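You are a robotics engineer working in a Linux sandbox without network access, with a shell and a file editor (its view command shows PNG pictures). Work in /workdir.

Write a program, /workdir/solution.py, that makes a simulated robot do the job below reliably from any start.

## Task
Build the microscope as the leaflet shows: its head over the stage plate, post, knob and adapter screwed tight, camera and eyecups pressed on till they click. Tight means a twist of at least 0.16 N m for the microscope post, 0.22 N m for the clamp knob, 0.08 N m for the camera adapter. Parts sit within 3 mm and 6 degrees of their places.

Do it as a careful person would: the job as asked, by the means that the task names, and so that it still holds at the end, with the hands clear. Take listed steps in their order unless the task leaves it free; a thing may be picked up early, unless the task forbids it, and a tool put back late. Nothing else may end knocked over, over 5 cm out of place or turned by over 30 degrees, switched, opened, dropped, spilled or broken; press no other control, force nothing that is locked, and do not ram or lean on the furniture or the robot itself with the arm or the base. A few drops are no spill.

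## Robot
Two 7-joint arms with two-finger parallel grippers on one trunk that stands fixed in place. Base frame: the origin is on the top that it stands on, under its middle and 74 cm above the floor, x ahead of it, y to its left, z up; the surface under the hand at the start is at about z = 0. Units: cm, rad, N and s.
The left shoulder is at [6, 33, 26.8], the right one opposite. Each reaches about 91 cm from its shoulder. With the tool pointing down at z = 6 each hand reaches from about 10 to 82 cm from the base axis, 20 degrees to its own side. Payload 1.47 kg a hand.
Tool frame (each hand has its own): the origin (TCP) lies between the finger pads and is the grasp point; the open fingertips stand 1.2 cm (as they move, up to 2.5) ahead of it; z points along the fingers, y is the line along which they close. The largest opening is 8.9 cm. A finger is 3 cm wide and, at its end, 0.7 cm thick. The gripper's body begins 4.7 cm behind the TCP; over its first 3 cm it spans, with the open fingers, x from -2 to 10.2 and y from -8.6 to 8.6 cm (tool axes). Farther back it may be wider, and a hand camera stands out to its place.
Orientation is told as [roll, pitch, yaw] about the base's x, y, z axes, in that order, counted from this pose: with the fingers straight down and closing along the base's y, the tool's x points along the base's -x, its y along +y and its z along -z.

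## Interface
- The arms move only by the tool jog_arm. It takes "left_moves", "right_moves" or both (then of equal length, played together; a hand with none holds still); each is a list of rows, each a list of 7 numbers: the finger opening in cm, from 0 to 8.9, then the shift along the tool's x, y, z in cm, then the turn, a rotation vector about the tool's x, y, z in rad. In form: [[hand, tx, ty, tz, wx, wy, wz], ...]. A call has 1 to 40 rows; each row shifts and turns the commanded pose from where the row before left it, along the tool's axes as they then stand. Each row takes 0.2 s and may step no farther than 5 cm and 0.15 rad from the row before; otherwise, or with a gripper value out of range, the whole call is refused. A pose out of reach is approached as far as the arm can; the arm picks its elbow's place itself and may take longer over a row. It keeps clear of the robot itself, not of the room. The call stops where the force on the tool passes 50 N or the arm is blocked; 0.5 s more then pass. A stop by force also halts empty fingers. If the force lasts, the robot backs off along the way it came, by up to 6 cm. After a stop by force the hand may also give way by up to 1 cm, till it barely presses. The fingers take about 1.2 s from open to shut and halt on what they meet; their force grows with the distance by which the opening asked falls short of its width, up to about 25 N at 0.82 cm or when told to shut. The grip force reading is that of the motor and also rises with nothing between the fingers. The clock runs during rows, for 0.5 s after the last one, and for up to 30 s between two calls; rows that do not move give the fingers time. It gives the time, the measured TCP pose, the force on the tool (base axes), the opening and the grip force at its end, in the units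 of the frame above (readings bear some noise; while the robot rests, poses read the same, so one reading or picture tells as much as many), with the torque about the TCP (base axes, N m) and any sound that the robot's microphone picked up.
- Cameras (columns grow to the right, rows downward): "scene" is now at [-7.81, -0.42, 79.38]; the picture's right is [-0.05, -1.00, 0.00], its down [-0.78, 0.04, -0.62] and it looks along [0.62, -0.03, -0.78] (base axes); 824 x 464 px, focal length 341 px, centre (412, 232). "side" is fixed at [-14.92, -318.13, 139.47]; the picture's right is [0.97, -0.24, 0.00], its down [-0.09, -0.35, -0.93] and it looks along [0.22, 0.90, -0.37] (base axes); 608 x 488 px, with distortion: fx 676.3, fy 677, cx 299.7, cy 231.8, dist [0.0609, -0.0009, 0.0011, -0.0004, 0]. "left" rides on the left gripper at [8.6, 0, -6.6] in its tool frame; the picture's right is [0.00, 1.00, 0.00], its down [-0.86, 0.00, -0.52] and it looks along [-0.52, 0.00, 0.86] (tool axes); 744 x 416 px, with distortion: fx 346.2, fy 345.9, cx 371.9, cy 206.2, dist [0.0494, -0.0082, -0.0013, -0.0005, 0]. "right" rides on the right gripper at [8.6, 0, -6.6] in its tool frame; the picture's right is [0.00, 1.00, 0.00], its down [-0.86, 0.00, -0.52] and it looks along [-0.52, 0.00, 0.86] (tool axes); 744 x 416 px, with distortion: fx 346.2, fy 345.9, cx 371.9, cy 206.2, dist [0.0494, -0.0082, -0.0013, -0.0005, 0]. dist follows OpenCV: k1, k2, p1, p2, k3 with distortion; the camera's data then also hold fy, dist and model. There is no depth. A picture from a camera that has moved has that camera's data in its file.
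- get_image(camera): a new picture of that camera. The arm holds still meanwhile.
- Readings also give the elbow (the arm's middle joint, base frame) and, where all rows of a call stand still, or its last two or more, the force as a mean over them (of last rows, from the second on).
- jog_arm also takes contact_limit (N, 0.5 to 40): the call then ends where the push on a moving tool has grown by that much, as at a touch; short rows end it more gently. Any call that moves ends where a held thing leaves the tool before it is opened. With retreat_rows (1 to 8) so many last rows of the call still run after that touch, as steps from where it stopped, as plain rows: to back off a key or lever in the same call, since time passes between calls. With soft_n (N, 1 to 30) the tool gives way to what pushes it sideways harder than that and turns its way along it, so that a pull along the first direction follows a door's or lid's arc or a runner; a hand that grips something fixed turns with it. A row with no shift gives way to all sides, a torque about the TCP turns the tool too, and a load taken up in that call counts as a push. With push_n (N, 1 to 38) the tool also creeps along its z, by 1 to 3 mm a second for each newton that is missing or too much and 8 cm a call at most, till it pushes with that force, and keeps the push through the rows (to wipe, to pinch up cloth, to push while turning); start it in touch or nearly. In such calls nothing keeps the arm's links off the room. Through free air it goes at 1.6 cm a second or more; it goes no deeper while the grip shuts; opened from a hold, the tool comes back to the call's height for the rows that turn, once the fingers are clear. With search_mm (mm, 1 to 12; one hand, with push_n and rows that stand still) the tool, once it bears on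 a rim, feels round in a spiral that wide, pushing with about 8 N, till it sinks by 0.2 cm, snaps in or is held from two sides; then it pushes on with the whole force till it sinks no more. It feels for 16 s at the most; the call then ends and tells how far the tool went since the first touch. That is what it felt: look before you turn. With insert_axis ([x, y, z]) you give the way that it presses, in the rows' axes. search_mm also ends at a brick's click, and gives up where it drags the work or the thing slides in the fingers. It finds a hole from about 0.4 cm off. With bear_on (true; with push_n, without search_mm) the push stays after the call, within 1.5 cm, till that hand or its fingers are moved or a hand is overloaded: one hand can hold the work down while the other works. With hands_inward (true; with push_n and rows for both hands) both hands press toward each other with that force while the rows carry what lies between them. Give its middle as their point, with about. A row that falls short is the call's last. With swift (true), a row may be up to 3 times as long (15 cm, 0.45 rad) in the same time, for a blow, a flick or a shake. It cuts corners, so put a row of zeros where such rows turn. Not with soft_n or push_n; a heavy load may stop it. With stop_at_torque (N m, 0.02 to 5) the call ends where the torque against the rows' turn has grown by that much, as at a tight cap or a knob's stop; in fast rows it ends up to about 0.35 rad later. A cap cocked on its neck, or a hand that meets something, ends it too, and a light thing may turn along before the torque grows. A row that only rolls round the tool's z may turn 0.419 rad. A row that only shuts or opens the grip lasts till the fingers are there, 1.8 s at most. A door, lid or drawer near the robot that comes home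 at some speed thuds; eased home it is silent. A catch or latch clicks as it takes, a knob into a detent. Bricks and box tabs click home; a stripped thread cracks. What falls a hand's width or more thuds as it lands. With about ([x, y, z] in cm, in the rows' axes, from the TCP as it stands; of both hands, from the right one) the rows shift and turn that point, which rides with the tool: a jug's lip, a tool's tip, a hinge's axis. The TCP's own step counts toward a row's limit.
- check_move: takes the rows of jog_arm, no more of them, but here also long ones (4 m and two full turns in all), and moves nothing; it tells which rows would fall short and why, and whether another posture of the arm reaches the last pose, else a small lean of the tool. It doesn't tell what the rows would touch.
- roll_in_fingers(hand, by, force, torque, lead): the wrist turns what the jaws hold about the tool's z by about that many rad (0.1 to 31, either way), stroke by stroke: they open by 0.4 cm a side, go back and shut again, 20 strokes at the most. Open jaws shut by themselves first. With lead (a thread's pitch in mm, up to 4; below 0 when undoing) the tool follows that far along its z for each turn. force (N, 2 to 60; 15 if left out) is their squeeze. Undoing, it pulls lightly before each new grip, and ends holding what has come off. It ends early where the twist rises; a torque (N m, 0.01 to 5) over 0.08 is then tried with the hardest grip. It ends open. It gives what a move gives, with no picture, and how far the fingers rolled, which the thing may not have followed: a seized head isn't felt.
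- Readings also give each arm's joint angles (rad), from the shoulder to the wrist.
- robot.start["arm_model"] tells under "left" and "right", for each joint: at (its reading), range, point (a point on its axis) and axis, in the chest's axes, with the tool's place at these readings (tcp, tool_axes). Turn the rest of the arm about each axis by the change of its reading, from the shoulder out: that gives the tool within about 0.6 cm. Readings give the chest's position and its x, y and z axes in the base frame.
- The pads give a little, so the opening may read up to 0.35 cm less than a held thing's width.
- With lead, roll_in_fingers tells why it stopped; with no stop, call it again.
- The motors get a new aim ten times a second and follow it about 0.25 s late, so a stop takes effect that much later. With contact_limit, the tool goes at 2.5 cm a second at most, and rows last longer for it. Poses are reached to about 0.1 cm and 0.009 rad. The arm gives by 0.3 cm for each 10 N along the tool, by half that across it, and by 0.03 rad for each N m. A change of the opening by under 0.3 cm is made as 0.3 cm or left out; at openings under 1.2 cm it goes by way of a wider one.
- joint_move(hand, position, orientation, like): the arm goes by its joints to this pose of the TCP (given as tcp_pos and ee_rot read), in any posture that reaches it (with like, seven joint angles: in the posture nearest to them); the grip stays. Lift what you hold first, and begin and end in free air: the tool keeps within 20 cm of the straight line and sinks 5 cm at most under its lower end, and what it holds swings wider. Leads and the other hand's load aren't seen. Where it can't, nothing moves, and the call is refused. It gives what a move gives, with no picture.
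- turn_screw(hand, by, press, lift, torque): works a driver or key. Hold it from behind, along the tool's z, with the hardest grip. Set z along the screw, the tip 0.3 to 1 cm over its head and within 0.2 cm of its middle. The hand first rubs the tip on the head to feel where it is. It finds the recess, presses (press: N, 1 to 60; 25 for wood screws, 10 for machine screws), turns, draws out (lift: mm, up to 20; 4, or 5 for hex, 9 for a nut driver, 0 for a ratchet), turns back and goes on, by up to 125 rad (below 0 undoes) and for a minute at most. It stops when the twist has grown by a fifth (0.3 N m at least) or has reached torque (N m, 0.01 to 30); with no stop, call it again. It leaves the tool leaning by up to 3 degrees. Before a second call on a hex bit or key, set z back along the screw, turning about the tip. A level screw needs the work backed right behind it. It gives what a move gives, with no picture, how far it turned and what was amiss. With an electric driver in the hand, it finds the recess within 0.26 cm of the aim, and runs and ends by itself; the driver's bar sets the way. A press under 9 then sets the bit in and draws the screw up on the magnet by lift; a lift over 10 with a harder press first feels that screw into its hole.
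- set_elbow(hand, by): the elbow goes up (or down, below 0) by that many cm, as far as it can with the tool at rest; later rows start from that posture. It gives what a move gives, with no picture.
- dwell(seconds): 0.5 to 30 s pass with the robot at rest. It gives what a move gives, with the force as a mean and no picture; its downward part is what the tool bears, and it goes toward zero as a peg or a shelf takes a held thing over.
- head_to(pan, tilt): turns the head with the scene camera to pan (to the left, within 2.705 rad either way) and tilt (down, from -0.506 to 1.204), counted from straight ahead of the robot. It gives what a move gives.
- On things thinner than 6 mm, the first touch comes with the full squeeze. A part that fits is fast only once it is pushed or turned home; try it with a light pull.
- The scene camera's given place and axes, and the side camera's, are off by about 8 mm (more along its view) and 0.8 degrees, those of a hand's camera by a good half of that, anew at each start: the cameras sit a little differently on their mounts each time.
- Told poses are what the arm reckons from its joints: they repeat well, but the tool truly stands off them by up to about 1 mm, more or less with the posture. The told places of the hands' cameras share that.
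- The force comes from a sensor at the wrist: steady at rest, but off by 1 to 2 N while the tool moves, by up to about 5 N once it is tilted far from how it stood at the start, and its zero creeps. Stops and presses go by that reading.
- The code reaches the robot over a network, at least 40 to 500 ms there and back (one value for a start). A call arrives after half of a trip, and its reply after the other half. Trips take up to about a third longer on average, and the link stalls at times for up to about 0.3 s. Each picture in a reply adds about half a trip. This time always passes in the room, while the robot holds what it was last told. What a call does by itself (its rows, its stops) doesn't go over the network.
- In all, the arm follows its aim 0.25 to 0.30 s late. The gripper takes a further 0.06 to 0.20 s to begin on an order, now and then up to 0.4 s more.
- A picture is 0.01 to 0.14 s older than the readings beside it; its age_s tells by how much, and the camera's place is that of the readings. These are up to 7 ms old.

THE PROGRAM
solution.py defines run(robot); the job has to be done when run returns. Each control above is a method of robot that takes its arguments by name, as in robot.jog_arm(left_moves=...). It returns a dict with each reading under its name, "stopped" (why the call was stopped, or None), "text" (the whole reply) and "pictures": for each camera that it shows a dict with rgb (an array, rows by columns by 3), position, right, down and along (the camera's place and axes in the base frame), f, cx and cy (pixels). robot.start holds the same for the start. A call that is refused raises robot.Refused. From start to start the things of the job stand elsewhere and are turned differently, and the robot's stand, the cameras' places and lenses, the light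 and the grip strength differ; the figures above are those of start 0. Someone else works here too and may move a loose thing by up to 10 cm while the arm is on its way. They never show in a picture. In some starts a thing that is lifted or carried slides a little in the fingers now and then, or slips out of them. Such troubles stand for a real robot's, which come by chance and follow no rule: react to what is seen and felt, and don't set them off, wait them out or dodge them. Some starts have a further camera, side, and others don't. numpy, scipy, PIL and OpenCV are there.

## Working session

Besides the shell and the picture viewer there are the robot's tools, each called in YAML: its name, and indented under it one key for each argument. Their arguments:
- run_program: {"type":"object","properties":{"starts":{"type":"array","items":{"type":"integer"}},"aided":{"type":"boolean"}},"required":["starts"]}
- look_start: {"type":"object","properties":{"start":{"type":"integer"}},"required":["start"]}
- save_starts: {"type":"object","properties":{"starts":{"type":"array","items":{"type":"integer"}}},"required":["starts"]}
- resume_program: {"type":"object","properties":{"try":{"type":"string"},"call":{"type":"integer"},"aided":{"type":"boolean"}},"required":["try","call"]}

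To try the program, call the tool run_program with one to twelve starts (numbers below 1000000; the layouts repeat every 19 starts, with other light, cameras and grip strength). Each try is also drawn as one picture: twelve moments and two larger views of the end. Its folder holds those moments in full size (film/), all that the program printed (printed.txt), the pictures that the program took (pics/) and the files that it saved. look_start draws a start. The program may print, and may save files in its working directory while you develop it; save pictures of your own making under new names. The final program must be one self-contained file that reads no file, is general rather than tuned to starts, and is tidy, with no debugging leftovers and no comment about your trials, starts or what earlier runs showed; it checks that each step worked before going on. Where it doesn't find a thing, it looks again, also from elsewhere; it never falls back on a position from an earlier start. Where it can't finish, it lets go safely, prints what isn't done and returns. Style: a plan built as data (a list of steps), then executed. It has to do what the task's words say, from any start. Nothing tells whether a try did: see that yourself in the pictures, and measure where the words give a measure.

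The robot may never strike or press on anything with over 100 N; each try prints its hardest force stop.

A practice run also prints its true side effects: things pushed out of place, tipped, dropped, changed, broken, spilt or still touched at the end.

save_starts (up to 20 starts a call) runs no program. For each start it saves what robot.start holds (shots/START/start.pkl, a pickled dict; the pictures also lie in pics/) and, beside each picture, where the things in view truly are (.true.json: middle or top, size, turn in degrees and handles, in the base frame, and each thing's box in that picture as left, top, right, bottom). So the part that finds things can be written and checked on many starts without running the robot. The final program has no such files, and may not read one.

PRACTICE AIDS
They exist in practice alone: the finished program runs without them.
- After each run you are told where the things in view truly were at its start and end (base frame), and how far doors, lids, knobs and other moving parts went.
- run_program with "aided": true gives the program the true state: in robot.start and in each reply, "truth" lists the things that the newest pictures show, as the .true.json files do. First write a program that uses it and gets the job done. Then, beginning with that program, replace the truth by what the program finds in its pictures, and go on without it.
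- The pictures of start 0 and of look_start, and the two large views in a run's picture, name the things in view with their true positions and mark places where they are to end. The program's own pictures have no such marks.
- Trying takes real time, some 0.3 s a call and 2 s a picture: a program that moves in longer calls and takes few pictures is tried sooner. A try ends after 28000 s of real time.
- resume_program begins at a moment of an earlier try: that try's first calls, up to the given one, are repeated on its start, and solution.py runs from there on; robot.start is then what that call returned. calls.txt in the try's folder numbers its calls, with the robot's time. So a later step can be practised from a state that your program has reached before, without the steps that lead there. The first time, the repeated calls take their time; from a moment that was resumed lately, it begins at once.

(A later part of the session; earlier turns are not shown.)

```bash
cd /workdir && cat src/a_geometry.py src/b_parts.py
```

```text
"""Builds the stereo microscope that the leaflet shows, step by step.

Every part has a solid model. The models are fitted to the edges in the hand cameras' pictures, and the
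same solids keep the arms clear of things. Lengths are in cm, angles in rad, poses are 4x4 matrices.
"""
import math
from dataclasses import dataclass, field

import cv2
import numpy as np
from scipy.sparse.csgraph import shortest_path
from scipy.spatial.transform import Rotation

# ---------------------------------------------------------------- geometry

PI = math.pi
X, Y, Z = np.eye(3)
TOOL_DOWN = np.diag([-1.0, 1.0, -1.0])


def unit(v):
    v = np.asarray(v, float)
    return v / np.maximum(np.linalg.norm(v, axis=-1, keepdims=True), 1e-12)


def spin(vector):
    return Rotation.from_rotvec(vector).as_matrix()


def spin_vector(matrix):
    return Rotation.from_matrix(matrix).as_rotvec()


def angle_between(a, b):
    return math.acos(float(np.clip(unit(a) @ unit(b), -1, 1)))


def wrapped(angle):
    return (angle + PI) % (2 * PI) - PI


def pose(at=(0, 0, 0), axes=None):
    T = np.eye(4)
    T[:3, 3] = at
    if axes is not None:
        T[:3, :3] = axes
    return T


def turned(vector):
    return pose(axes=spin(vector))


def shifted(T, by):
    return pose(by) @ T


def inverse(T):
    return pose(-T[:3, :3].T @ T[:3, 3], T[:3, :3].T)


def apply(T, points):
    return np.asarray(points, float) @ T[:3, :3].T + T[:3, 3]


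def yaw_of(T):
    return math.atan2(T[1, 0], T[0, 0])


def swing(a, b):
    """The shortest turn that takes direction a to direction b."""
    axis = np.cross(a, b)
    if np.linalg.norm(axis) < 1e-9:
        axis = np.cross(a, X if abs(unit(a)[0]) < 0.9 else Y)
    return spin(unit(axis) * angle_between(a, b))


def between(A, B, share):
    turn = spin_vector(A[:3, :3].T @ B[:3, :3])
    return pose(A[:3, 3] + share * (B[:3, 3] - A[:3, 3]), A[:3, :3] @ spin(share * turn))


def gap(A, B):
    """Distance and angle between two poses."""
    return np.linalg.norm(A[:3, 3] - B[:3, 3]), np.linalg.norm(spin_vector(A[:3, :3].T @ B[:3, :3]))


class Solid:
    """A prism along its own z whose section is a rounded rectangle; hollow where it has a wall."""

    def __init__(self, colour, T, half, corner=0.0, wall=0.0):
        self.colour, self.T, self.half, self.corner, self.wall = colour, T, np.array(half, float), corner, wall
        self.back = inverse(T)
        count = 36 if corner else 4
        angles = np.arange(count) * 2 * PI / count
        self.normals = np.c_[np.cos(angles), np.sin(angles)]
        self.offsets = np.abs(self.normals) @ (self.half[:2] - corner) + corner

    def outline(self, inset=0.0):
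        """The section's corners; corner i lies between side i and side i + 1."""
        sides = np.stack([self.normals, np.roll(self.normals, -1, 0)], 1)
        offsets = np.stack([self.offsets, np.roll(self.offsets, -1)], 1) - inset
        return np.linalg.solve(sides, offsets[..., None])[..., 0]

    def distance(self, points):
        p = np.abs(apply(self.back, points))
        q = p[..., :2] - (self.half[:2] - self.corner)
        side = np.linalg.norm(np.maximum(q, 0), axis=-1) + np.minimum(q.max(-1), 0) - self.corner
        if self.wall:
            side = np.maximum(side, -side - self.wall)
        end = p[..., 2] - self.half[2]
        return np.hypot(np.maximum(side, 0), np.maximum(end, 0)) + np.minimum(np.maximum(side, end), 0)

    def hit(self, eye, rays):
        """How far along each ray the solid is met (inf for a miss), and its outward normal there."""
        o, d = apply(self.back, eye), rays @ self.back[:3, :3].T
        rate = d[:, :2] @ self.normals.T
        rate[np.abs(rate) < 1e-9] = 1e-9
        rise = np.where(np.abs(d[:, 2]) < 1e-9, 1e-9, d[:, 2])
        faces = np.c_[self.normals, np.zeros(len(self.normals))]

        def span(inset):
            t = (self.offsets - inset - self.normals @ o[:2]) / rate
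            enter, leave = np.where(rate < 0, t, -np.inf), np.where(rate > 0, t, np.inf)
            return enter.max(1), leave.min(1), faces[enter.argmax(1)], -faces[leave.argmin(1)]

        enter, leave, normal, _ = span(0.0)
        ends = (np.array([[-1.0], [1.0]]) * self.half[2] - o[2]) / rise
        normal = np.where((ends.min(0) > enter)[:, None], -np.sign(rise)[:, None] * Z, normal)
        enter, leave = np.maximum(enter, ends.min(0)), np.minimum(leave, ends.max(0))
        if self.wall:
            bore_enter, bore_leave, _, bore_normal = span(self.wall)
            hollow = (bore_enter < enter) & (enter < bore_leave)
            enter, normal = np.where(hollow, bore_leave, enter), np.where(hollow[:, None], bore_normal, normal)
        return np.where((enter < leave) & (enter > 0), enter, np.inf), normal @ self.T[:3, :3].T

    def edges(self, eye, spacing):
        """Points on the rims, creases and outlines that an eye may see, and the edges' directions."""
        starts, ends = [], []
        for inset in (0.0, self.wall) if self.wall else (0.0,):
            ring = self.outline(inset)
            for z in (-self.half[2], self.half[2]):
                rim = np.c_[ring, np.full(len(ring), z)]
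                starts.append(rim)
                ends.append(np.roll(rim, -1, 0))
        ring = self.outline()
        if self.corner:
            facing = self.normals @ apply(self.back, eye)[:2] > self.offsets
            ring = ring[facing != np.roll(facing, -1)]
        starts.append(np.c_[ring, np.full(len(ring), -self.half[2])])
        ends.append(np.c_[ring, np.full(len(ring), self.half[2])])
        starts, steps = np.vstack(starts), np.vstack(ends) - np.vstack(starts)
        reach = np.r_[0, np.cumsum(np.linalg.norm(steps, axis=1))]
        marks = np.arange(spacing / 2, reach[-1], spacing)
        i = np.searchsorted(reach, marks) - 1
        points = starts[i] + steps[i] * ((marks - reach[i]) / (reach[i + 1] - reach[i]))[:, None]
        return apply(self.T, points), unit(steps[i]) @ self.T[:3, :3].T

    def moved(self, T):
        return Solid(self.colour, T @ self.T, self.half, self.corner, self.wall)


def block(colour, x, y, z, corner=0.0, wall=0.0, T=np.eye(4)):
    """A solid between the limits x, y and z of the frame T."""
    limits = np.array([x, y, z], float)
    return Solid(colour, T @ pose(limits.mean(1)), (limits[:, 1] - limits[:, 0]) / 2, corner, wall)


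def rod(colour, start, end, radius, bore=0.0):
    """A round solid; start and end are points, or heights on the z axis."""
    start, end = (np.array(p, float) if np.ndim(p) else p * Z for p in (start, end))
    half = (radius, radius, np.linalg.norm(end - start) / 2)
    return Solid(colour, pose((start + end) / 2, swing(Z, end - start)), half, radius, radius - bore if bore else 0.0)


def first_hit(solids, eye, rays):
    """Depth, normal and index of the nearest solid along each ray (index -1 for none)."""
    depth, normal, index = np.full(len(rays), np.inf), np.zeros((len(rays), 3)), np.full(len(rays), -1)
    for i, solid in enumerate(solids):
        to = solid.T[:3, 3] - eye
        near = np.flatnonzero(to @ to - (rays @ to) ** 2 <= solid.half @ solid.half)
        if len(near):
            t, n = solid.hit(eye, rays[near])
            nearer = t < depth[near]
            near = near[nearer]
            depth[near], normal[near], index[near] = t[nearer], n[nearer], i
    return depth, normal, index


# ---------------------------------------------------------------- the kit

MAT_TOP, MAT_HALF = 0.7, np.array([14.5, 32.0])
BASE_TOP, STUD_X, STAGE_X, SOCKET_Y = 1.6, -7.8, 0.6, 6.4
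BRIDGE = pose((3.37, 0, 7.36), spin(Y * PI / 4))
TUBE_Y, TUBE_END = 3.1, 4.87
HOLDERS = ((10.5, -22.5), (10.5, -27.0))
EASEL_FACE = pose((9.6, 0, 0), spin(-Y * 0.47))


def socket(x, y, z):
    return [block('black', (x - a, x + a), (y - b, y + b), (z, z + 1.4)) for a, b in ((0.75, 1.02), (1.02, 0.75))]


# Each model stands on its own z = 0, the way up that it has in the finished microscope.
MODELS = {
    'mat': [block('green', (-14.5, 14.5), (-32, 32), (0, MAT_TOP), 1.0),
            *(s for x, y in HOLDERS for s in socket(x, y, MAT_TOP)),
            *(block('black', (x - 0.45, x + 0.45), (11.4, 14.9), (MAT_TOP, 1.5)) for x in (-6.3, 5.3))],
    'leaflet': [block('white', (-0.2, 0), (-21, 21), (0, 29.7), T=EASEL_FACE)],
    'base': [block('white', (-11, 11), (-8.5, 8.5), (0, BASE_TOP), 2.25),
             rod('metal', (STUD_X, 0, BASE_TOP), (STUD_X, 0, BASE_TOP + 1.15), 0.45),
             *socket(STAGE_X, SOCKET_Y, BASE_TOP), *socket(STAGE_X, -SOCKET_Y, BASE_TOP)],
    'stage plate': [rod('black', 0, 0.8, 2.9)],
    'lamp': [block('black', (-0.585, 0.585), (-0.585, 0.585), (0, 3.4)), rod('metal', 3.4, 6.05, 0.25),
             rod('metal', 6.05, (0.55, 0, 7.1), 0.25), rod('metal', (0.55, 0, 7.1), (1.1, 0, 7.3), 0.25),
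             rod('blue', (1.44, 0, 6.89), (2.45, 0, 5.65), 0.84)],
    'post': [rod('metal', 0, 16.65, 1.245), rod('metal', 16.65, 18.05, 0.35)],
    'sleeve': [rod('black', 0, 11.0, 1.67, 1.33)],
    'focus arm': [rod('white', 0, 6.0, 1.97, 1.38), block('white', (1.56, 4.98), (-1.9, 1.9), (0, 6.0)),
                  *(rod('black', (3.25, s * 1.9, 3.3), (3.25, s * 3.63, 3.3), 1.6) for s in (-1, 1)),
                  rod('white', (8.42, 0, 0), (8.42, 0, 1.8), 3.39, 2.68)],
    'knob': [rod('red', 0, 1.82, 1.78)],
    'head': [rod('black', 0, 4.0, 2.51), block('white', (-3.4, 3.4), (-2.9, 2.9), (4.0, 8.8), 0.5),
             rod('metal', 8.8, 9.6, 1.08), rod('black', 9.6, 9.61, 0.78),
             block('white', (-1.8, 1.8), (-4.8, 4.8), (-1.5, 1.5), 0.8, T=BRIDGE),
             *(rod('black', *apply(BRIDGE, [(0, y, 1.5), (0, y, TUBE_END)]), 1.52, 1.18) for y in (-TUBE_Y, TUBE_Y))],
    'adapter': [rod('metal', 0, 2.9, 1.7), rod('metal', 2.9, 3.78, 0.92), rod('black', 3.78, 3.79, 0.69)],
    'camera': [rod('blue', 0, 3.68, 1.97), rod('black', 3.68, 3.8, 1.49)],
    'eyepiece': [rod('metal', 0, 1.8, 1.1), rod('black', 1.8, 3.35, 1.54), rod('white', 3.35, 3.7, 1.54),
                 rod('black', 3.7, 4.37, 1.54), rod('black', 4.37, 4.99, 1.24), rod('blue', 4.99, 5.0, 1.0)],
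    'eyecup': [rod('black', 0, 1.48, 1.72, 1.33)],
}
ROUND = {'stage plate', 'post', 'sleeve', 'knob', 'adapter', 'camera', 'eyepiece', 'eyecup'}


def hull_points(kind):
    """The corners of a model's solids."""
    return np.vstack([apply(s.T, np.c_[s.outline(), np.full(len(s.normals), z * s.half[2])])
                      for s in MODELS[kind] for z in (-1, 1)])


@dataclass(eq=False)
class Thing:
    """A thing on the bench with its pose, as last seen."""
    kind: str
    T: np.ndarray
    built: bool = False

    def solids(self):
        return [s.moved(self.T) for s in MODELS[self.kind]]

    def middle(self):
        points = hull_points(self.kind)
        return apply(self.T, (points.min(0) + points.max(0)) / 2)
```

```bash
cd /workdir && cat src/c_vision.py
```

```text
# ---------------------------------------------------------------- vision

COLOURS = ('black', 'white', 'blue', 'red', 'metal', 'green')
BLACK, WHITE, BLUE, RED, METAL, GREEN = range(len(COLOURS))


def ramp(value, low, high):
    return np.clip((value - low) / (high - low), 0, 1)


class View:
    """One picture with its camera. `mount` corrects the camera's told pose; `white` is its reading of white."""

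    def __init__(self, picture, mount=np.eye(4), white=(180.0, 180.0, 180.0)):
        u, _, v = np.linalg.svd(np.array([picture['right'], picture['down'], picture['along']], float).T)
        self.told = pose(picture['position'], u @ v)
        self.focal = np.array([picture['f'], picture.get('fy', picture['f'])], float)
        self.centre = np.array([picture['cx'], picture['cy']], float)
        self.distortion = np.array(picture.get('dist', [0.0] * 5), float)
        self.raw = np.asarray(picture['rgb'])[..., :3]
        self.size = np.array(self.raw.shape[1::-1])
        self.tool, self.screens = None, []
        self.set_mount(mount)
        self.set_white(white)

    def set_mount(self, mount):
        self.T = self.told @ mount
        self.eye = self.T[:3, 3]

    def set_white(self, white):
        self.rgb = cv2.GaussianBlur(self.raw.astype(np.float32), (0, 0), 0.6) / np.float32(white)
        r, g, b = cv2.split(cv2.GaussianBlur(self.rgb, (0, 0), 0.7))
        light = (r + g + b) / 3
        green = ramp((g - np.maximum(r, b)) / (g + 0.1), 0.07, 0.17)
        blue = ramp((b - np.maximum(r, g)) / (b + 0.1), 0.10, 0.22)
        red = ramp((r - np.maximum(g, b)) / (r + 0.1), 0.2, 0.35)
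        grey = (1 - green) * (1 - blue) * (1 - red)
        sand = ramp((r + g - 2 * b) / (r + g + 0.2), 0.07, 0.13)
        black = grey * (1 - ramp(light, 0.33, 0.48)) * (1 - sand * ramp(light, 0.15, 0.3))
        white = grey * ramp(light, 0.25, 0.45) * (1 - sand)
        metal = ramp(light, 0.1, 0.25) * (1 - blue) * (1 - red) * (1 - 0.7 * green) * (1 - 0.7 * sand)
        self.colour = np.stack([black, white, blue, red, metal, green])

    def project(self, points, T=None):
        p = apply(inverse(self.T if T is None else T), points)
        depth = np.maximum(p[..., 2], 1e-3)
        x, y = np.clip(p[..., 0] / depth, -1.6, 1.6), np.clip(p[..., 1] / depth, -1.6, 1.6)
        k1, k2, p1, p2, k3 = self.distortion
        rr = x * x + y * y
        gain = 1 + rr * (k1 + rr * (k2 + rr * k3))
        bent = [x * gain + 2 * p1 * x * y + p2 * (rr + 2 * x * x), y * gain + p1 * (rr + 2 * y * y) + 2 * p2 * x * y]
        return np.stack(bent, -1) * self.focal + self.centre

    def rays(self, pixels):
        K = np.array([[self.focal[0], 0, self.centre[0]], [0, self.focal[1], self.centre[1]], [0, 0, 1]])
        flat = cv2.undistortPoints(np.asarray(pixels, float).reshape(-1, 1, 2), K, self.distortion).reshape(-1, 2)
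        return unit(np.c_[flat, np.ones(len(flat))]) @ self.T[:3, :3].T

    def on_level(self, pixels, z):
        rays = self.rays(pixels)
        return self.eye + rays * ((z - self.eye[2]) / rays[:, 2])[:, None]

    def inside(self, pixels, margin=3):
        return ((pixels > margin) & (pixels < self.size - 1 - margin)).all(-1)

    def read(self, image, pixels):
        """Interpolated values of an image at a two-dimensional array of pixels."""
        grid = pixels.astype(np.float32) - np.float32(0.5)
        return cv2.remap(image, grid[..., 0], grid[..., 1], cv2.INTER_LINEAR, borderMode=cv2.BORDER_REPLICATE)


class Outline:
    """The edges of a model at pose T that one view can see, with the colour due on each side (-1: background)."""

    def __init__(self, view, solids, T, others=(), pitch=3.0):
        self.view = view
        eye = apply(inverse(T), view.eye)
        pixel = np.linalg.norm(eye) / view.focal[0]
        found = [s.edges(eye, pitch * pixel) for s in solids]
        points, along = (np.vstack([f[k] for f in found]) for k in (0, 1))
        owner = np.concatenate([np.full(len(f[0]), i) for i, f in enumerate(found)])
        depth, rays = np.linalg.norm(points - eye, axis=1), unit(points - eye)
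        across = unit(np.cross(rays, along))
        keep = view.inside(view.project(apply(T, points))) & (np.abs((rays * along).sum(1)) < 0.97)
        colours = np.array([COLOURS.index(s.colour) for s in solids] + [-1])
        screens = [s.moved(inverse(T)) for s in [*view.screens, *others]]
        sides = []
        for sign in (-1, 1):
            sides.append(first_hit(solids, eye, unit(rays + sign * across * 0.7 / view.focal[0])))
            keep &= first_hit(screens, eye, unit(rays + sign * across * 3.0 / view.focal[0]))[0] > depth - 0.3
        (t0, n0, i0), (t1, n1, i1) = sides
        keep &= np.maximum(t0, t1) > depth - 0.1
        keep &= (i0 == owner) | (i1 == owner)
        same = colours[i0] == colours[i1]
        keep &= ~same | ((n0 * n1).sum(1) < 0.8)
        self.points, self.across, self.owner = points[keep], across[keep], owner[keep]
        self.sides = np.c_[colours[i0], colours[i1]][keep]
        self.trust = np.where(same, 0.4, 1.0)[keep]

    def locate(self, T, camera=None):
        """The edge points' pixels and the unit normals there."""
        at = self.view.project(apply(T, self.points), camera)
        return at, unit(self.view.project(apply(T, self.points + 0.01 * self.across), camera) - at)

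    def profile(self, T, reach):
        """Steps along each normal, the contrast there, and how well an edge there suits the model (0 to 1)."""
        view = self.view
        self.at, self.normal = self.locate(T)
        steps = np.arange(-reach - 2, reach + 2.1, 0.5)
        line = self.at[:, None] + steps[:, None] * self.normal[:, None]
        sideways = (self.normal[:, ::-1] * [1, -1])[:, None]
        rgb = sum(view.read(view.rgb, line + k * sideways) for k in (-1, 0, 1)) / 3
        rise = rgb[:, 6:-2] - rgb[:, 2:-6]
        contrast = np.sqrt((rise ** 2).mean(-1))
        light = np.minimum(rgb[:, 8:].mean(-1), rgb[:, :-8].mean(-1))
        suits = 1 - np.exp(-np.maximum(contrast - 0.008, 0) / (0.025 + 0.07 * light))
        shares = {c: view.read(view.colour[c], line) for c in np.unique(self.sides) if c >= 0}
        for side, (own, other) in enumerate(((slice(None, -8), slice(8, None)), (slice(8, None), slice(None, -8)))):
            for c, share in shares.items():
                rows = self.sides[:, side] == c
                suits[rows] *= 0.2 + 0.8 * share[rows, own]
                rows &= self.sides[:, 1 - side] != c
                if c == BLACK:
                    suits[rows] *= np.where(rise[rows].mean(-1) * (1 - 2 * side) > 0, 1.0, 0.2)
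                if c != METAL:
                    suits[rows] *= 1 - 0.6 * share[rows, other]
        return steps[4:-4], contrast, suits

    def search(self, T, reach):
        """Finds up to three likely edges within `reach` pixels of each point."""
        steps, contrast, suits = self.profile(T, reach + 0.5)
        before, middle, after = contrast[:, :-2], contrast[:, 1:-1], contrast[:, 2:]
        worth = np.where((middle >= before) & (middle > after), suits[:, 1:-1], 0)
        offset = steps[1:-1] + 0.25 * (before - after) / np.minimum(before - 2 * middle + after, -1e-6)
        best = np.argsort(-worth, 1)[:, :3]
        self.offsets, self.worth = np.take_along_axis(offset, best, 1), np.take_along_axis(worth, best, 1)

    def slip(self, T, camera=None):
        """How far each point has moved along its normal since the search."""
        return ((self.view.project(apply(T, self.points), camera) - self.at) * self.normal).sum(1)

    def match(self, slip, spread):
        """Each point's miss from its likeliest edge, and the weight that it deserves."""
        miss = self.offsets - slip[:, None]
        weight = self.worth * np.exp(-0.5 * (miss / spread) ** 2)
        best = weight.argmax(1)[:, None]
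        return np.take_along_axis(miss, best, 1)[:, 0], np.take_along_axis(weight, best, 1)[:, 0] * self.trust


def nudged(T, by):
    """T shifted by by[:3] and turned by by[3:], in its own axes."""
    return T @ pose(by[:3], spin(by[3:]))


def settle(outlines, slips, spread, prior, start=None):
    """The parameters for which slips(parameters), a list with one array an outline, meets the found edges.

    `prior` holds the parameters' likely sizes. Returns them with their covariance.
    """
    count = len(prior)
    values = np.zeros(count) if start is None else start
    base = slips(values)
    jacobian = np.stack([np.concatenate(slips(values + 1e-4 * e)) - np.concatenate(base) for e in np.eye(count)], 1) / 1e-4
    for _ in range(5):
        miss, weight = map(np.concatenate, zip(*(o.match(s, spread) for o, s in zip(outlines, slips(values)))))
        weighted = jacobian.T * weight
        information = weighted @ jacobian + np.diag(1 / prior ** 2)
        values = values + np.linalg.solve(information, weighted @ miss - values / prior ** 2)
    return values, np.linalg.inv(information)


def outlines_of(views, solids, T, others=()):
    return [o for o in (Outline(view, solids, T, others) for view in views) if len(o.points) >= 12]


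def support(outlines, slips):
    """The share of the model's visible edges that lie on edges in the pictures."""
    matched = sum(o.match(slip, 1.0)[1].sum() for o, slip in zip(outlines, slips))
    return matched / (sum(o.trust.sum() for o in outlines) + 10)


def fit(views, solids, T, prior, others=(), reaches=(6, 3, 2)):
    """Moves a model from pose T until its edges meet those in the views.

    `prior` tells how far T may be off: along and about the axes of T, or as a 6 x n matrix whose columns are
    the motions that are free. Returns the pose and its support.
    """
    freedom = np.diag(prior) if np.ndim(prior) == 1 else np.asarray(prior)
    values, strength = np.zeros(freedom.shape[1]), 0.0
    for reach in reaches:
        now = nudged(T, freedom @ values)
        outlines = outlines_of(views, solids, now, others)
        if not outlines:
            return now, 0.0
        for outline in outlines:
            outline.search(now, reach)

        def slips(trial):
            return [o.slip(nudged(T, freedom @ trial)) for o in outlines]

        values, _ = settle(outlines, slips, max(0.7, reach / 2.5), np.full(len(values), 0.5), values)
        strength = support(outlines, slips(values))
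    return nudged(T, freedom @ values), strength


class Chart:
    """The colours of several views laid onto level planes over a piece of the bench, to seek models in."""

    def __init__(self, views, low, high, cell=0.25, ground=lambda xy: 0.0):
        self.views, self.low, self.cell = views, np.array(low, float), cell
        self.grid = np.stack(np.meshgrid(*(np.arange(a, b, cell) for a, b in zip(low, high)), indexing='ij'), -1)
        self.ground = np.broadcast_to(ground(self.grid), self.grid.shape[:2])
        self.masks, self.levels = [self.unscreened(view) for view in views], {}

    @staticmethod
    def unscreened(view):
        u, v = np.meshgrid(np.arange(2, view.size[0], 4), np.arange(2, view.size[1], 4))
        free = first_hit(view.screens, view.eye, view.rays(np.stack([u, v], -1)))[2].reshape(u.shape) < 0
        return cv2.resize(cv2.erode(free.astype(np.float32), np.ones((3, 3))), tuple(view.size))

    def level(self, z):
        """Each colour's share at height z over the ground; where no view sees, all are zero."""
        if z not in self.levels:
            points = np.dstack([self.grid, self.ground + z])
            total, count = np.zeros((len(COLOURS), *self.ground.shape), np.float32), 0.05
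            for view, mask in zip(self.views, self.masks):
                pixels = view.project(points)
                sharpness = (25 / np.linalg.norm(points - view.eye, axis=-1)) ** 3
                weight = (view.inside(pixels) * view.read(mask, pixels) * sharpness).astype(np.float32)
                total += np.stack([view.read(share, pixels) for share in view.colour]) * weight
                count = count + weight
            self.levels[z] = total / count
        return self.levels[z]

    def probes(self, solids):
        """Points on a model's top with their colours, and points around it that should lack them."""
        corners = np.vstack([s.T[:3, 3] + sign * np.abs(s.T[:3, :3]) @ s.half for s in solids for sign in (-1, 1)])
        low, high = corners.min(0)[:2], corners.max(0)[:2]
        pitch = max(0.22, math.sqrt(np.prod(high - low)) / 16)
        flat = np.stack(np.meshgrid(*(np.arange(a - 3 * pitch, b + 3 * pitch, pitch) for a, b in zip(low, high))), -1)
        flat = flat.reshape(-1, 2)
        depth, _, index = first_hit(solids, 1e4 * Z, unit(np.c_[flat, np.full(len(flat), -1e4)]))
        on = index >= 0
        apart = np.linalg.norm(flat[:, None] - flat[on], axis=-1)
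        nearest = np.flatnonzero(on)[apart.argmin(1)]
        around = (apart.min(1) > 1.3 * pitch) & (apart.min(1) < 3.1 * pitch)
        colours = np.array([COLOURS.index(s.colour) for s in solids])[index[nearest]]
        weights = np.where(on, 1 / np.sqrt(np.bincount(colours[on], minlength=len(COLOURS)) + 1)[colours], 0)
        weights = weights / weights.sum() - 0.6 * around / around.sum()
        used = weights != 0
        return flat[used], np.round(2 * (1e4 - depth[nearest]))[used] / 2, colours[used], weights[used]

    def seek(self, solids, yaws=(0.0,), count=4, apart=2.0):
        """The likeliest places of a model that rests on the ground, as (score, pose)."""
        flat, heights, colours, weights = self.probes(solids)
        pad = int(np.linalg.norm(flat, axis=1).max() / self.cell) + 2
        rows, columns = self.ground.shape
        padded = {key: np.pad(self.level(key[0])[key[1]], pad) for key in set(zip(heights, colours))}
        best, best_yaw = np.full((rows, columns), -1.0), np.zeros((rows, columns))
        for yaw in yaws:
            score = np.zeros((rows, columns), np.float32)
            cells = np.round(flat @ spin(Z * yaw)[:2, :2].T / self.cell).astype(int) + pad
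            for (i, j), z, colour, weight in zip(cells, heights, colours, weights):
                score += np.float32(weight) * padded[z, colour][i:i + rows, j:j + columns]
            best_yaw[score > best] = yaw
            best = np.maximum(best, score)
        found = []
        for _ in range(count):
            cell = np.unravel_index(best.argmax(), best.shape)
            found.append((best[cell], pose((*self.grid[cell], self.ground[cell]), spin(Z * best_yaw[cell]))))
            best[np.linalg.norm(self.grid - self.grid[cell], axis=-1) < apart] = -1
        return found
```

```bash
cd /workdir && cat src/d_arms.py src/e_bench.py; cat dev/env.py tools.py dev/t1.py
```

```text
# ---------------------------------------------------------------- arms and hands

CAMERA_MOUNT = pose((8.6, 0, -6.6), np.array([[0, 1, 0], [-0.8556, 0, -0.5176], [-0.5176, 0, 0.8556]]).T)
WIDE_OPEN = 8.9
ARM_ROOM = 1.0


class Trouble(Exception):
    """A move or a check did not come out as it should."""


class Dropped(Trouble):
    """The held part has left the fingers."""


def fingertip(opening):
    """How far the fingertips stand ahead of the TCP; they swing on links 5.5 cm long."""
    return math.sqrt(5.5 ** 2 - (opening / 2 - 0.893) ** 2) - 3.0


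def finger_solids(opening):
    """What the fingers hide from their own camera, in the tool's frame."""
    tip, half = fingertip(opening), opening / 2
    return [block('black', (-1.55, 1.55), sorted((s * (half - 0.03), s * (half + thick))), (tip - back, tip - front))
            for s in (-1, 1) for thick, front, back in ((0.75, -0.05, 1.3), (1.35, 1.2, 3.6), (3.0, 3.6, 7.0))]


def gripper_balls(opening):
    """Rows of x, y, z and radius that fill the gripper, in the tool's frame."""
    tip, half = fingertip(opening), opening / 2
    balls = [(9.1, 0, -7.9, 2.0), (6.6, 0, -10.1, 0.8), (5, 0, -11.2, 0.8), (0, 0, -6.7, 2.1), (0, 0, -17, 4.0)]
    for s in (-1, 1):
        balls += [(x, s * (half + 0.33), tip - back, 0.33)
                  for x in np.linspace(-1.2, 1.2, 5) for back in (0.3, 0.9, 1.5, 2.2, 2.9, 3.5)]
        balls += [(x, s * (half + 0.7), tip - back, 0.6) for x in (-0.8, 0, 0.8) for back in (1.8, 2.7, 3.6)]
        balls += [(x, s * (half + 1.1), tip - back, 0.9) for x in (-0.7, 0.7) for back in (4.4, 5.8)]
        balls += [(0, s * (half + out), tip - back, 1.0) for out, back in ((2.1, 5.4), (3.1, 6.3), (4.2, 7.1))]
        balls += [(x, s * y, -5.4, 0.85) for x in (-1.2, 1.2) for y in (0.7, 2.3, 4.0)]
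        balls += [(0, s * 3, -6.8, 2.2), (0, s * 2.2, -10, 3.1), (0, s * 1.5, -13.5, 3.8), (0, s * 4.2, -16.8, 1.3),
                  (-4.3, s * 0.9, -9.7, 2.3)]
    return np.array(balls)


def model_balls(kind):
    """Small balls on a model's rims and along its solids."""
    balls = []
    for s in MODELS[kind]:
        radius = min(0.4, s.half.min())
        if radius > 0.1:
            ring = s.outline(radius)[::3 if s.corner else 1]
            for z in np.linspace(-1, 1, 2 + int(s.half[2])) * (s.half[2] - radius):
                balls.append(np.c_[apply(s.T, np.c_[ring, np.full(len(ring), z)]), np.full(len(ring), radius)])
    return np.vstack(balls)


def carried(balls, poses):
    """The balls' middles for each of the poses."""
    return np.einsum('nij,mj->nmi', poses[:, :3, :3], balls[:, :3]) + poses[:, None, :3, 3]


def clearance(solids, points, radii, enough=4.0):
    """For each row of balls, the smallest gap to any solid, or `enough` if that is less."""
    gaps = np.full(points.shape[:2], enough)
    for solid in solids:
        reach = np.abs(solid.T[:3, :3]) @ solid.half + enough
        near = (np.abs(points - solid.T[:3, 3]) - radii[:, None] < reach).all(-1)
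        if near.any():
            gaps[near] = np.minimum(gaps[near], solid.distance(points[near]) - np.broadcast_to(radii, near.shape)[near])
    return gaps.min(1)


class Arm:
    """The kinematics and the bulk of one arm."""

    def __init__(self, start, side):
        model = start['arm_model'][side]
        chest = pose(start['chest position'], np.array(start['chest axes']).T)
        self.at, self.limits = np.array(model['at']), np.array(model['range'])
        self.points, self.axes = apply(chest, model['point']), unit(np.array(model['axis']) @ chest[:3, :3].T)
        self.rest = chest @ pose(model['tcp'], np.array(model['tool_axes']).T)
        self.cross = np.array([np.cross(axis, np.eye(3)).T for axis in self.axes])
        P, A, down = self.points, self.axes, self.rest[:3, 2]
        upper, fore = unit(P[2] - P[1]), A[4] * np.sign(A[4] @ (P[4] - P[3]))
        runs = [(0, P[1] - 22 * Z, P[1], 6.3), (1, P[1] - 8 * A[1], P[1] + 4 * A[1], 5.8),
                (1, P[1] - 7 * A[1], P[1] + 14 * upper, 5.5), (2, P[1] + 14 * upper, P[1] + 21 * upper, 5.3),
                (2, P[3] - 6 * A[3], P[3] + 6 * A[3], 5.5), (3, P[4] - 33 * fore - 5 * A[3], P[4] - 26 * fore, 5.5),
                (3, P[4] - 26 * fore, P[4] - 14 * fore, 4.8), (4, P[4] - 13 * fore, P[4] - 6 * fore - 5.5 * A[5], 4.4),
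                (4, P[4] - 6 * A[5], P[4] + A[5], 4.4), (5, P[4], P[6] - 9.7 * down, 4.5),
                (5, P[6] - 11 * down, P[6] - 4 * down, 4.3)]
        balls = [(link, *(a + share * (b - a)), radius) for link, a, b, radius in runs for share in (0, 0.33, 0.67, 1)]
        self.links, self.balls = np.array(balls)[:, 0].astype(int), np.array(balls)[:, 1:]

    def frames(self, joints):
        """How each link has moved from its pose at the start, for each row of joint angles."""
        turn = (np.atleast_2d(joints) - self.at)[..., None, None]
        own = np.tile(np.eye(4), (len(turn), 7, 1, 1))
        own[..., :3, :3] += np.sin(turn) * self.cross + (1 - np.cos(turn)) * (self.cross @ self.cross)
        own[..., :3, 3] = self.points - np.einsum('nkij,kj->nki', own[..., :3, :3], self.points)
        for k in range(1, 7):
            own[:, k] = own[:, k - 1] @ own[:, k]
        return own

    def tools(self, joints):
        return self.frames(joints)[:, 6] @ self.rest

    def bulk(self, joints):
        frames = self.frames(joints)[:, self.links]
        return np.einsum('nmij,mj->nmi', frames[..., :3, :3], self.balls[:, :3]) + frames[..., :3, 3]

    def solve(self, tools, seeds=None):
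        """Joint angles with the elbow up for each tool pose, and whether they reach it."""
        if seeds is None:
            wrist = tools[:, :3, 3] - 22 * tools[:, :3, 2] - self.points[1]
            joints = np.tile([0, 0.3, 0, 1.6, 0, 1.2, 0], (len(tools), 1))
            joints[:, 0] = np.arctan2(wrist[:, 1], wrist[:, 0]) * np.sign(self.axes[0, 2])
            now = self.tools(joints)[:, :3, :3]
            twist = now.transpose(0, 2, 1) @ tools[:, :3, :3]
            roll = np.arctan2(twist[:, 1, 0] - twist[:, 0, 1], twist[:, 0, 0] + twist[:, 1, 1])
            joints[:, 6] = roll * np.sign(self.axes[6] @ self.rest[:3, 2])
        else:
            joints = np.array(np.broadcast_to(seeds, (len(tools), 7)))
        error, busy = np.zeros(len(tools)), np.arange(len(tools))
        for _ in range(30):
            frames = self.frames(joints[busy])
            now = frames[:, 6] @ self.rest
            axes = np.einsum('nkij,kj->nki', frames[..., :3, :3], self.axes)
            points = np.einsum('nkij,kj->nki', frames[..., :3, :3], self.points) + frames[..., :3, 3]
            jacobian = np.concatenate([np.cross(axes, now[:, None, :3, 3] - points) / 20, axes], 2)
            jacobian[:, 2] = 0
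            miss = np.c_[(tools[busy, :3, 3] - now[:, :3, 3]) / 20,
                         spin_vector(tools[busy, :3, :3] @ now[:, :3, :3].transpose(0, 2, 1))]
            normal = jacobian.transpose(0, 2, 1) @ jacobian + 1e-3 * np.eye(6)
            step = (jacobian @ np.linalg.solve(normal, miss[..., None]))[..., 0]
            joints[busy] += step / np.maximum(1, np.abs(step).max(1, keepdims=True) / 0.5)
            joints[busy, 3] = np.clip(joints[busy, 3], 0.55, 2.9)
            error[busy] = np.linalg.norm(miss, axis=1)
            busy = busy[error[busy] > 2e-4]
            if not len(busy):
                break
        if seeds is None:
            joints[:, [4, 6]] = wrapped(joints[:, [4, 6]])
        within = ((joints > self.limits[:, 0] + 0.08) & (joints < self.limits[:, 1] - 0.08)).all(1)
        return joints, within & (error < 2e-3)


class Hand:
    """One arm's gripper and camera. `readings` is shared by both hands and holds the robot's latest reply."""

    def __init__(self, robot, side, readings):
        self.robot, self.side, self.readings = robot, side, readings
        self.arm = Arm(robot.start, side)
        self.outward = 1 if side == 'left' else -1
        self.mount, self.white = np.eye(4), np.full(3, 180.0)
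        self.correction = np.eye(4)
        self.opening = WIDE_OPEN
        self.load, self.grip = None, None

    def reading(self, name):
        return np.array(self.readings[f'{self.side}_{name}'], float)

    @property
    def joints(self):
        return self.reading('joint angles')

    @property
    def width(self):
        return float(np.clip(self.reading('grip_width'), 0, WIDE_OPEN))

    @property
    def told(self):
        return pose(self.reading('tcp_pos'), Rotation.from_euler('xyz', self.reading('ee_rot')).as_matrix() @ TOOL_DOWN)

    @property
    def T(self):
        """The tool's pose in the frame that this hand's camera measures in."""
        return self.correction @ self.told

    def call(self, control, **arguments):
        try:
            reply = getattr(self.robot, control)(**arguments)
        except self.robot.Refused as refusal:
            raise Trouble(f'{control} was refused: {refusal}') from refusal
        self.readings.update(reply)
        return reply

    def look(self):
        picture = self.robot.get_image(camera=self.side)['pictures'][self.side]
        view = View(picture, self.mount, self.white)
        view.tool = view.told @ inverse(CAMERA_MOUNT)
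        view.screens = [s.moved(view.tool) for s in finger_solids(self.width)]
        self.correction = view.tool @ inverse(self.told)
        return view

    def rows(self, way, stride=2.5):
        """The rows of jog_arm that take the tool straight through the poses of `way`."""
        rows, here = [], self.T
        for goal in way:
            distance, angle = gap(here, goal)
            count = max(1, math.ceil(max(distance / stride, angle / min(0.12, 0.1 * stride))))
            stops = [between(here, goal, k / count) for k in range(count + 1)]
            for a, b in zip(stops, stops[1:]):
                step = inverse(a) @ b
                rows.append([self.opening, *map(float, step[:3, 3]), *map(float, spin_vector(step[:3, :3]))])
            here = goal
        return rows

    def jog(self, rows, **options):
        """Plays rows; returns why they were stopped, or None."""
        for first in range(0, len(rows), 40):
            stopped = self.call('jog_arm', **{f'{self.side}_moves': rows[first:first + 40]}, **options)['stopped']
            if stopped:
                return stopped
        return None

    def move(self, *way, stride=2.5, **options):
        return self.jog(self.rows(way, stride), **options)

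    def still(self, count=1):
        return [[self.opening, 0, 0, 0, 0, 0, 0]] * count

    def set_opening(self, opening):
        self.opening = float(opening)
        self.jog(self.still())

    def swing_to(self, joints):
        """Goes by the joints to a posture; returns why it was stopped, or None."""
        tool = self.arm.tools(joints)[0]
        angles = Rotation.from_matrix(tool[:3, :3] @ TOOL_DOWN).as_euler('xyz')
        self.correction = np.eye(4)
        return self.call('joint_move', hand=self.side, position=tool[:3, 3].tolist(), orientation=angles.tolist(),
                         like=[float(q) for q in joints])['stopped']

# ---------------------------------------------------------------- the bench and ways across it

WALL_FROM_MAT = 54.0
TRAVEL_ROOM = 2.0


class Bench:
    """What is known to stand on the bench and around it, and where the hands can go."""

    def __init__(self, hands):
        self.hands, self.things, self.room, self.unseen = hands, [], [], []

    def set_room(self, mat):
        """The bench top, the head camera's mast, and the wall with its switch box to the left of the mat."""
        wall = mat[1, 3] + WALL_FROM_MAT
        self.room = [block('white', (-30, 120), (-120, 120), (-20, 0)), block('black', (-25, 1), (-5, 5), (0, 90)),
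                     block('white', (-60, 150), (wall, wall + 30), (34, 120)),
                     block('white', (-60, 150), (wall + 4, wall + 30), (0, 34))]

    def all(self, kind):
        return [thing for thing in self.things if thing.kind == kind]

    def one(self, kind):
        return self.all(kind)[0]

    def other(self, hand):
        return self.hands[self.hands[0] is hand]

    def solids(self, but=()):
        loads = [hand.load for hand in self.hands]
        return [s for thing in self.things if thing not in but and thing not in loads for s in thing.solids()]

    def ground(self, xy):
        """The height of what a small thing would rest on at xy: the bench, the mat or the base."""
        points, height = np.concatenate([xy, np.zeros_like(xy[..., :1])], -1), 0.0
        for kind, half, top in (('mat', MAT_HALF, MAT_TOP), ('base', (11, 8.5), MAT_TOP + BASE_TOP)):
            for thing in self.all(kind):
                height = np.where((np.abs(apply(inverse(thing.T), points)[..., :2]) < half).all(-1), top, height)
        return height

    def gripper_room(self, tools, opening, but=(), extra=()):
        balls = gripper_balls(opening)
        solids = [*self.solids(but), *extra, *self.room, *self.unseen]
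        return clearance(solids, carried(balls, tools), balls[:, 3])

    def load_room(self, kind, poses, but=()):
        balls = model_balls(kind)
        return clearance([*self.solids(but), *self.room, *self.unseen], carried(balls, poses), balls[:, 3])

    def arm_room(self, hand, joints):
        """How clear the links are of the room, of their own pedestal and of things, beyond a margin."""
        arm = hand.arm
        moving, bulk = arm.links > 0, arm.bulk(joints)
        room = clearance([*self.solids(), *self.room, *self.unseen], bulk[:, moving], arm.balls[moving, 3], 6.0)
        pedestal = rod('white', arm.points[1] * (1, 1, 0), arm.points[1] + 4 * Z, 9.0)
        balls = gripper_balls(WIDE_OPEN)
        own = clearance([pedestal], carried(balls, arm.tools(joints)), balls[:, 3], 6.0)
        return np.minimum(room, own) - ARM_ROOM

    def mutual_room(self, hand, joints):
        """How clear this arm is of the other one, beyond a margin."""
        other, balls = self.other(hand), gripper_balls(WIDE_OPEN)
        balls = np.vstack([balls[balls[:, 3] >= 1], [(0, y, 0, 2.5) for y in (-4, 0, 4)]])
        mine, theirs = (np.concatenate([h.arm.bulk(q), carried(balls, h.arm.tools(q))], 1)
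                        for h, q in ((hand, joints), (other, other.joints)))
        radii = np.r_[hand.arm.balls[:, 3], balls[:, 3]]
        gaps = np.linalg.norm(mine[:, :, None] - theirs[0], axis=-1) - radii[:, None] - radii
        return gaps.min((1, 2)) - 3.0

    def travel_room(self, hand, joints):
        """How clear the arm, the gripper and its load are of everything, in each posture."""
        tools = hand.arm.tools(joints)
        room = np.minimum(self.gripper_room(tools, hand.width), self.mutual_room(hand, joints))
        room = np.minimum(room, self.arm_room(hand, joints) + 1.0)
        if hand.load:
            room = np.minimum(room, self.load_room(hand.load.kind, tools @ inverse(hand.grip)))
        return room

    def route(self, hand, goal):
        """Postures through which the joints can go straight to the posture `goal` and touch nothing."""
        start, arm = hand.joints, hand.arm
        ends = np.array([start, goal])
        tools = arm.tools(ends)
        lifts = [(0, 0, 8), (0, 0, 16), (-6, 0, 14), (-10, 0, 24), (0, 0, 26)]
        raised, reached = arm.solve(np.array([shifted(T, lift) for T in tools for lift in lifts]),
                                    np.repeat(ends, len(lifts), 0))
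        high = [[share * start[0] + (1 - share) * goal[0], -0.1, 0, 1.7, 0, 1.5, roll]
                for share in (0, 0.5, 1) for roll in (start[6], goal[6])]
        nodes = np.vstack([ends, raised[reached], high])
        end_room = np.minimum(self.travel_room(hand, ends) - 0.3, TRAVEL_ROOM)
        cost = np.linalg.norm((nodes[:, None] - nodes) * (1.5, 1.5, 1, 1.2, 0.6, 0.6, 0.3), axis=-1) + 0.3
        passed = set()

        def passable(i, j):
            count = 3 + int(np.abs((nodes[j] - nodes[i]) * (2, 2, 1, 1.5, 1, 1, 0.5)).sum() / 0.06)
            postures = np.linspace(nodes[i], nodes[j], count)
            away = np.linalg.norm(arm.tools(postures)[:, None, :3, 3] - tools[:, :3, 3], axis=-1)
            wanted = np.minimum((end_room + 0.25 * np.maximum(away - 1, 0)).min(1), TRAVEL_ROOM)
            return (self.travel_room(hand, postures) >= wanted).all()

        while True:
            lengths, previous = shortest_path(np.where(np.isfinite(cost), cost, 0), indices=0, return_predecessors=True)
            if not np.isfinite(lengths[1]):
                return None
            path = [1]
            while path[0]:
                path.insert(0, previous[path[0]])
            for i, j in zip(path, path[1:]):
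                if (i, j) not in passed and not passable(i, j):
                    cost[i, j] = cost[j, i] = np.inf
                    break
                passed.add((i, j))
            else:
                return nodes[path]

    def travel(self, hand, goal):
        """Takes a hand to the posture `goal`; False, with no move, where there is no way."""
        route = self.route(hand, goal)
        if route is None:
            return False
        for a, b in zip(route, route[1:]):
            hops = math.ceil(np.abs((b - a) * (1, 1, 1, 1, 0.8, 0.8, 0.3)).max() / 0.9)
            for posture in np.linspace(a, b, hops + 1)[1:]:
                stopped = hand.swing_to(posture)
                if stopped:
                    raise Trouble(stopped)
        return True

    def postures(self, hand, tools, opening, room=1.0, but=(), extra=()):
        """Joint angles for each tool pose and how awkward they are; inf where the pose can't be taken."""
        tools = np.asarray(tools)
        joints, cost = np.zeros((len(tools), 7)), np.full(len(tools), np.inf)
        free = self.gripper_room(tools, opening, but, extra)
        index = np.flatnonzero(free >= room)
        if len(index):
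            joints[index], reached = hand.arm.solve(tools[index])
            index = index[reached]
        if len(index):
            q, arm_room = joints[index], self.arm_room(hand, joints[index])
            cost[index] = (np.where(arm_room > 0, 0, np.inf) + ramp(arm_room, 3, 0) + 2 * ramp(q[:, 3], 1.1, 0.55)
                           + 3 * ramp(np.abs(q[:, 5]), 0.6, 0.15) + 2 * ramp(np.abs(q[:, [4, 6]]), 2.3, 3.0).sum(1)
                           + 0.3 * np.abs(q[:, 4]) + 0.1 * np.abs(q[:, 6]))
        return joints, cost

    def go_to_any(self, hand, tools, costs=0.0, room=2.0):
        """Takes a hand to the handiest of several tool poses; returns its index, or None if none can be reached."""
        joints, cost = self.postures(hand, tools, hand.width, room)
        cost = cost + costs + 0.25 * np.abs(joints - hand.joints).sum(1)
        for index in np.argsort(cost)[:6]:
            if np.isfinite(cost[index]) and self.travel(hand, joints[index]):
                return index
        return None

    def park(self, hand):
        """Takes a hand up and out to its own side, unless it is there."""
        place = np.array([36.0, self.one('mat').T[1, 3] + (37 if hand.outward > 0 else -44), 40.0])
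        if np.linalg.norm(hand.T[:3, 3] - place) > 3:
            tools = [pose(place, spin(Z * yaw) @ TOOL_DOWN) for yaw in np.arange(8) * PI / 4]
            if self.go_to_any(hand, tools) is None:
                raise Trouble(f'the {hand.side} hand finds no way aside')


def vantage(target, distance, heading, dip):
    """The tool pose from which the hand's camera looks at a target along a heading, dipped below the level."""
    along = spin(Z * heading) @ spin(Y * dip) @ X
    right = spin(Z * heading) @ Y
    return pose(target - distance * along, np.c_[right, np.cross(along, right), along]) @ inverse(CAMERA_MOUNT)
import sys,glob,os; os.chdir('/workdir'); sys.path.insert(0,'/workdir'); sys.path.insert(0,'/workdir/dev')
from tools import *
for _f in sorted(glob.glob('src/*.py')): exec(compile(open(_f).read(),_f,'exec'))
np.set_printoptions(precision=2,suppress=True,linewidth=200)
def overlay(v,items,size=400,pad=14,centre=None):
    O=[(Outline(v,S,T),T) for S,T in items]; pts=[o.locate(T)[0] for o,T in O if len(o.points)]
    if not pts: return np.zeros((size,size,3),np.uint8)
    at=np.vstack(pts)
    lo=np.maximum(at.min(0)-pad,0).astype(int); hi=np.minimum(at.max(0)+pad,v.size).astype(int); k=size/max(hi-lo)
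    im=cv2.resize((255*(v.raw[lo[1]:hi[1],lo[0]:hi[0]]/255.)**0.6).astype(np.uint8),None,fx=k,fy=k,interpolation=cv2.INTER_CUBIC)
    for p in at: cv2.circle(im,tuple((((p-lo)*k-0.5)*16).astype(int)),12,(255,40,0),-1,cv2.LINE_AA,4)
    return im
import json, glob, pickle, numpy as np, cv2
from PIL import Image
def truth(s):
    out=[]
    for f in sorted(glob.glob(f'shots/{s}/pics/*.true.json')):
        for t in json.load(open(f))['things']:
            k=(t['name'],tuple(t['centre']))
            if k not in [(o['name'],tuple(o['centre'])) for o in out]: out.append(t)
    return out
def montage(ims, cols, out, scale=1):
    h=max(i.shape[0] for i in ims); w=max(i.shape[1] for i in ims)
    rows=(len(ims)+cols-1)//cols
    M=np.zeros((rows*h,cols*w,3),np.uint8)
    for k,i in enumerate(ims):
        if i.ndim==2: i=np.dstack([i]*3)
        M[(k//cols)*h:(k//cols)*h+i.shape[0],(k%cols)*w:(k%cols)*w+i.shape[1]]=i
    if scale!=1: M=cv2.resize(M,None,fx=scale,fy=scale,interpolation=cv2.INTER_AREA if scale<1 else cv2.INTER_CUBIC)
    Image.fromarray(M).save(out)
def load(s): return pickle.load(open(f'shots/{s}/start.pkl','rb'))
from env import *
import time
def white_of(view):
    rgb=view.raw.reshape(-1,3).astype(float); l=rgb.mean(1); sat=(rgb.max(1)-rgb.min(1))/(l+1)
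    m=(l>np.percentile(l,85))&(l<250); m&=sat<np.percentile(sat[m],60)
    return np.median(rgb[m],0)
for s in range(19):
    t=time.time(); st=load(s); v=View(st['pictures']['scene']); w=white_of(v); v.set_white(w)
    ch=Chart([v],(25,-45),(80,45),0.5)
    S=[block('green',(-14,14),(-16,16),(0,MAT_TOP))]+[x.moved(pose(Z*MAT_TOP)) for x in MODELS['base']]
    f=ch.seek(S,np.radians(np.arange(-12,13,3)),2,6)
    tr=[x for x in truth(s) if 'base' in x['name']][0]
    print(s,w,[(round(float(a),2),T[:2,3]-tr['centre'][:2],round(np.degrees(yaw_of(T)))) for a,T in f],'%.2f'%(time.time()-t))
```

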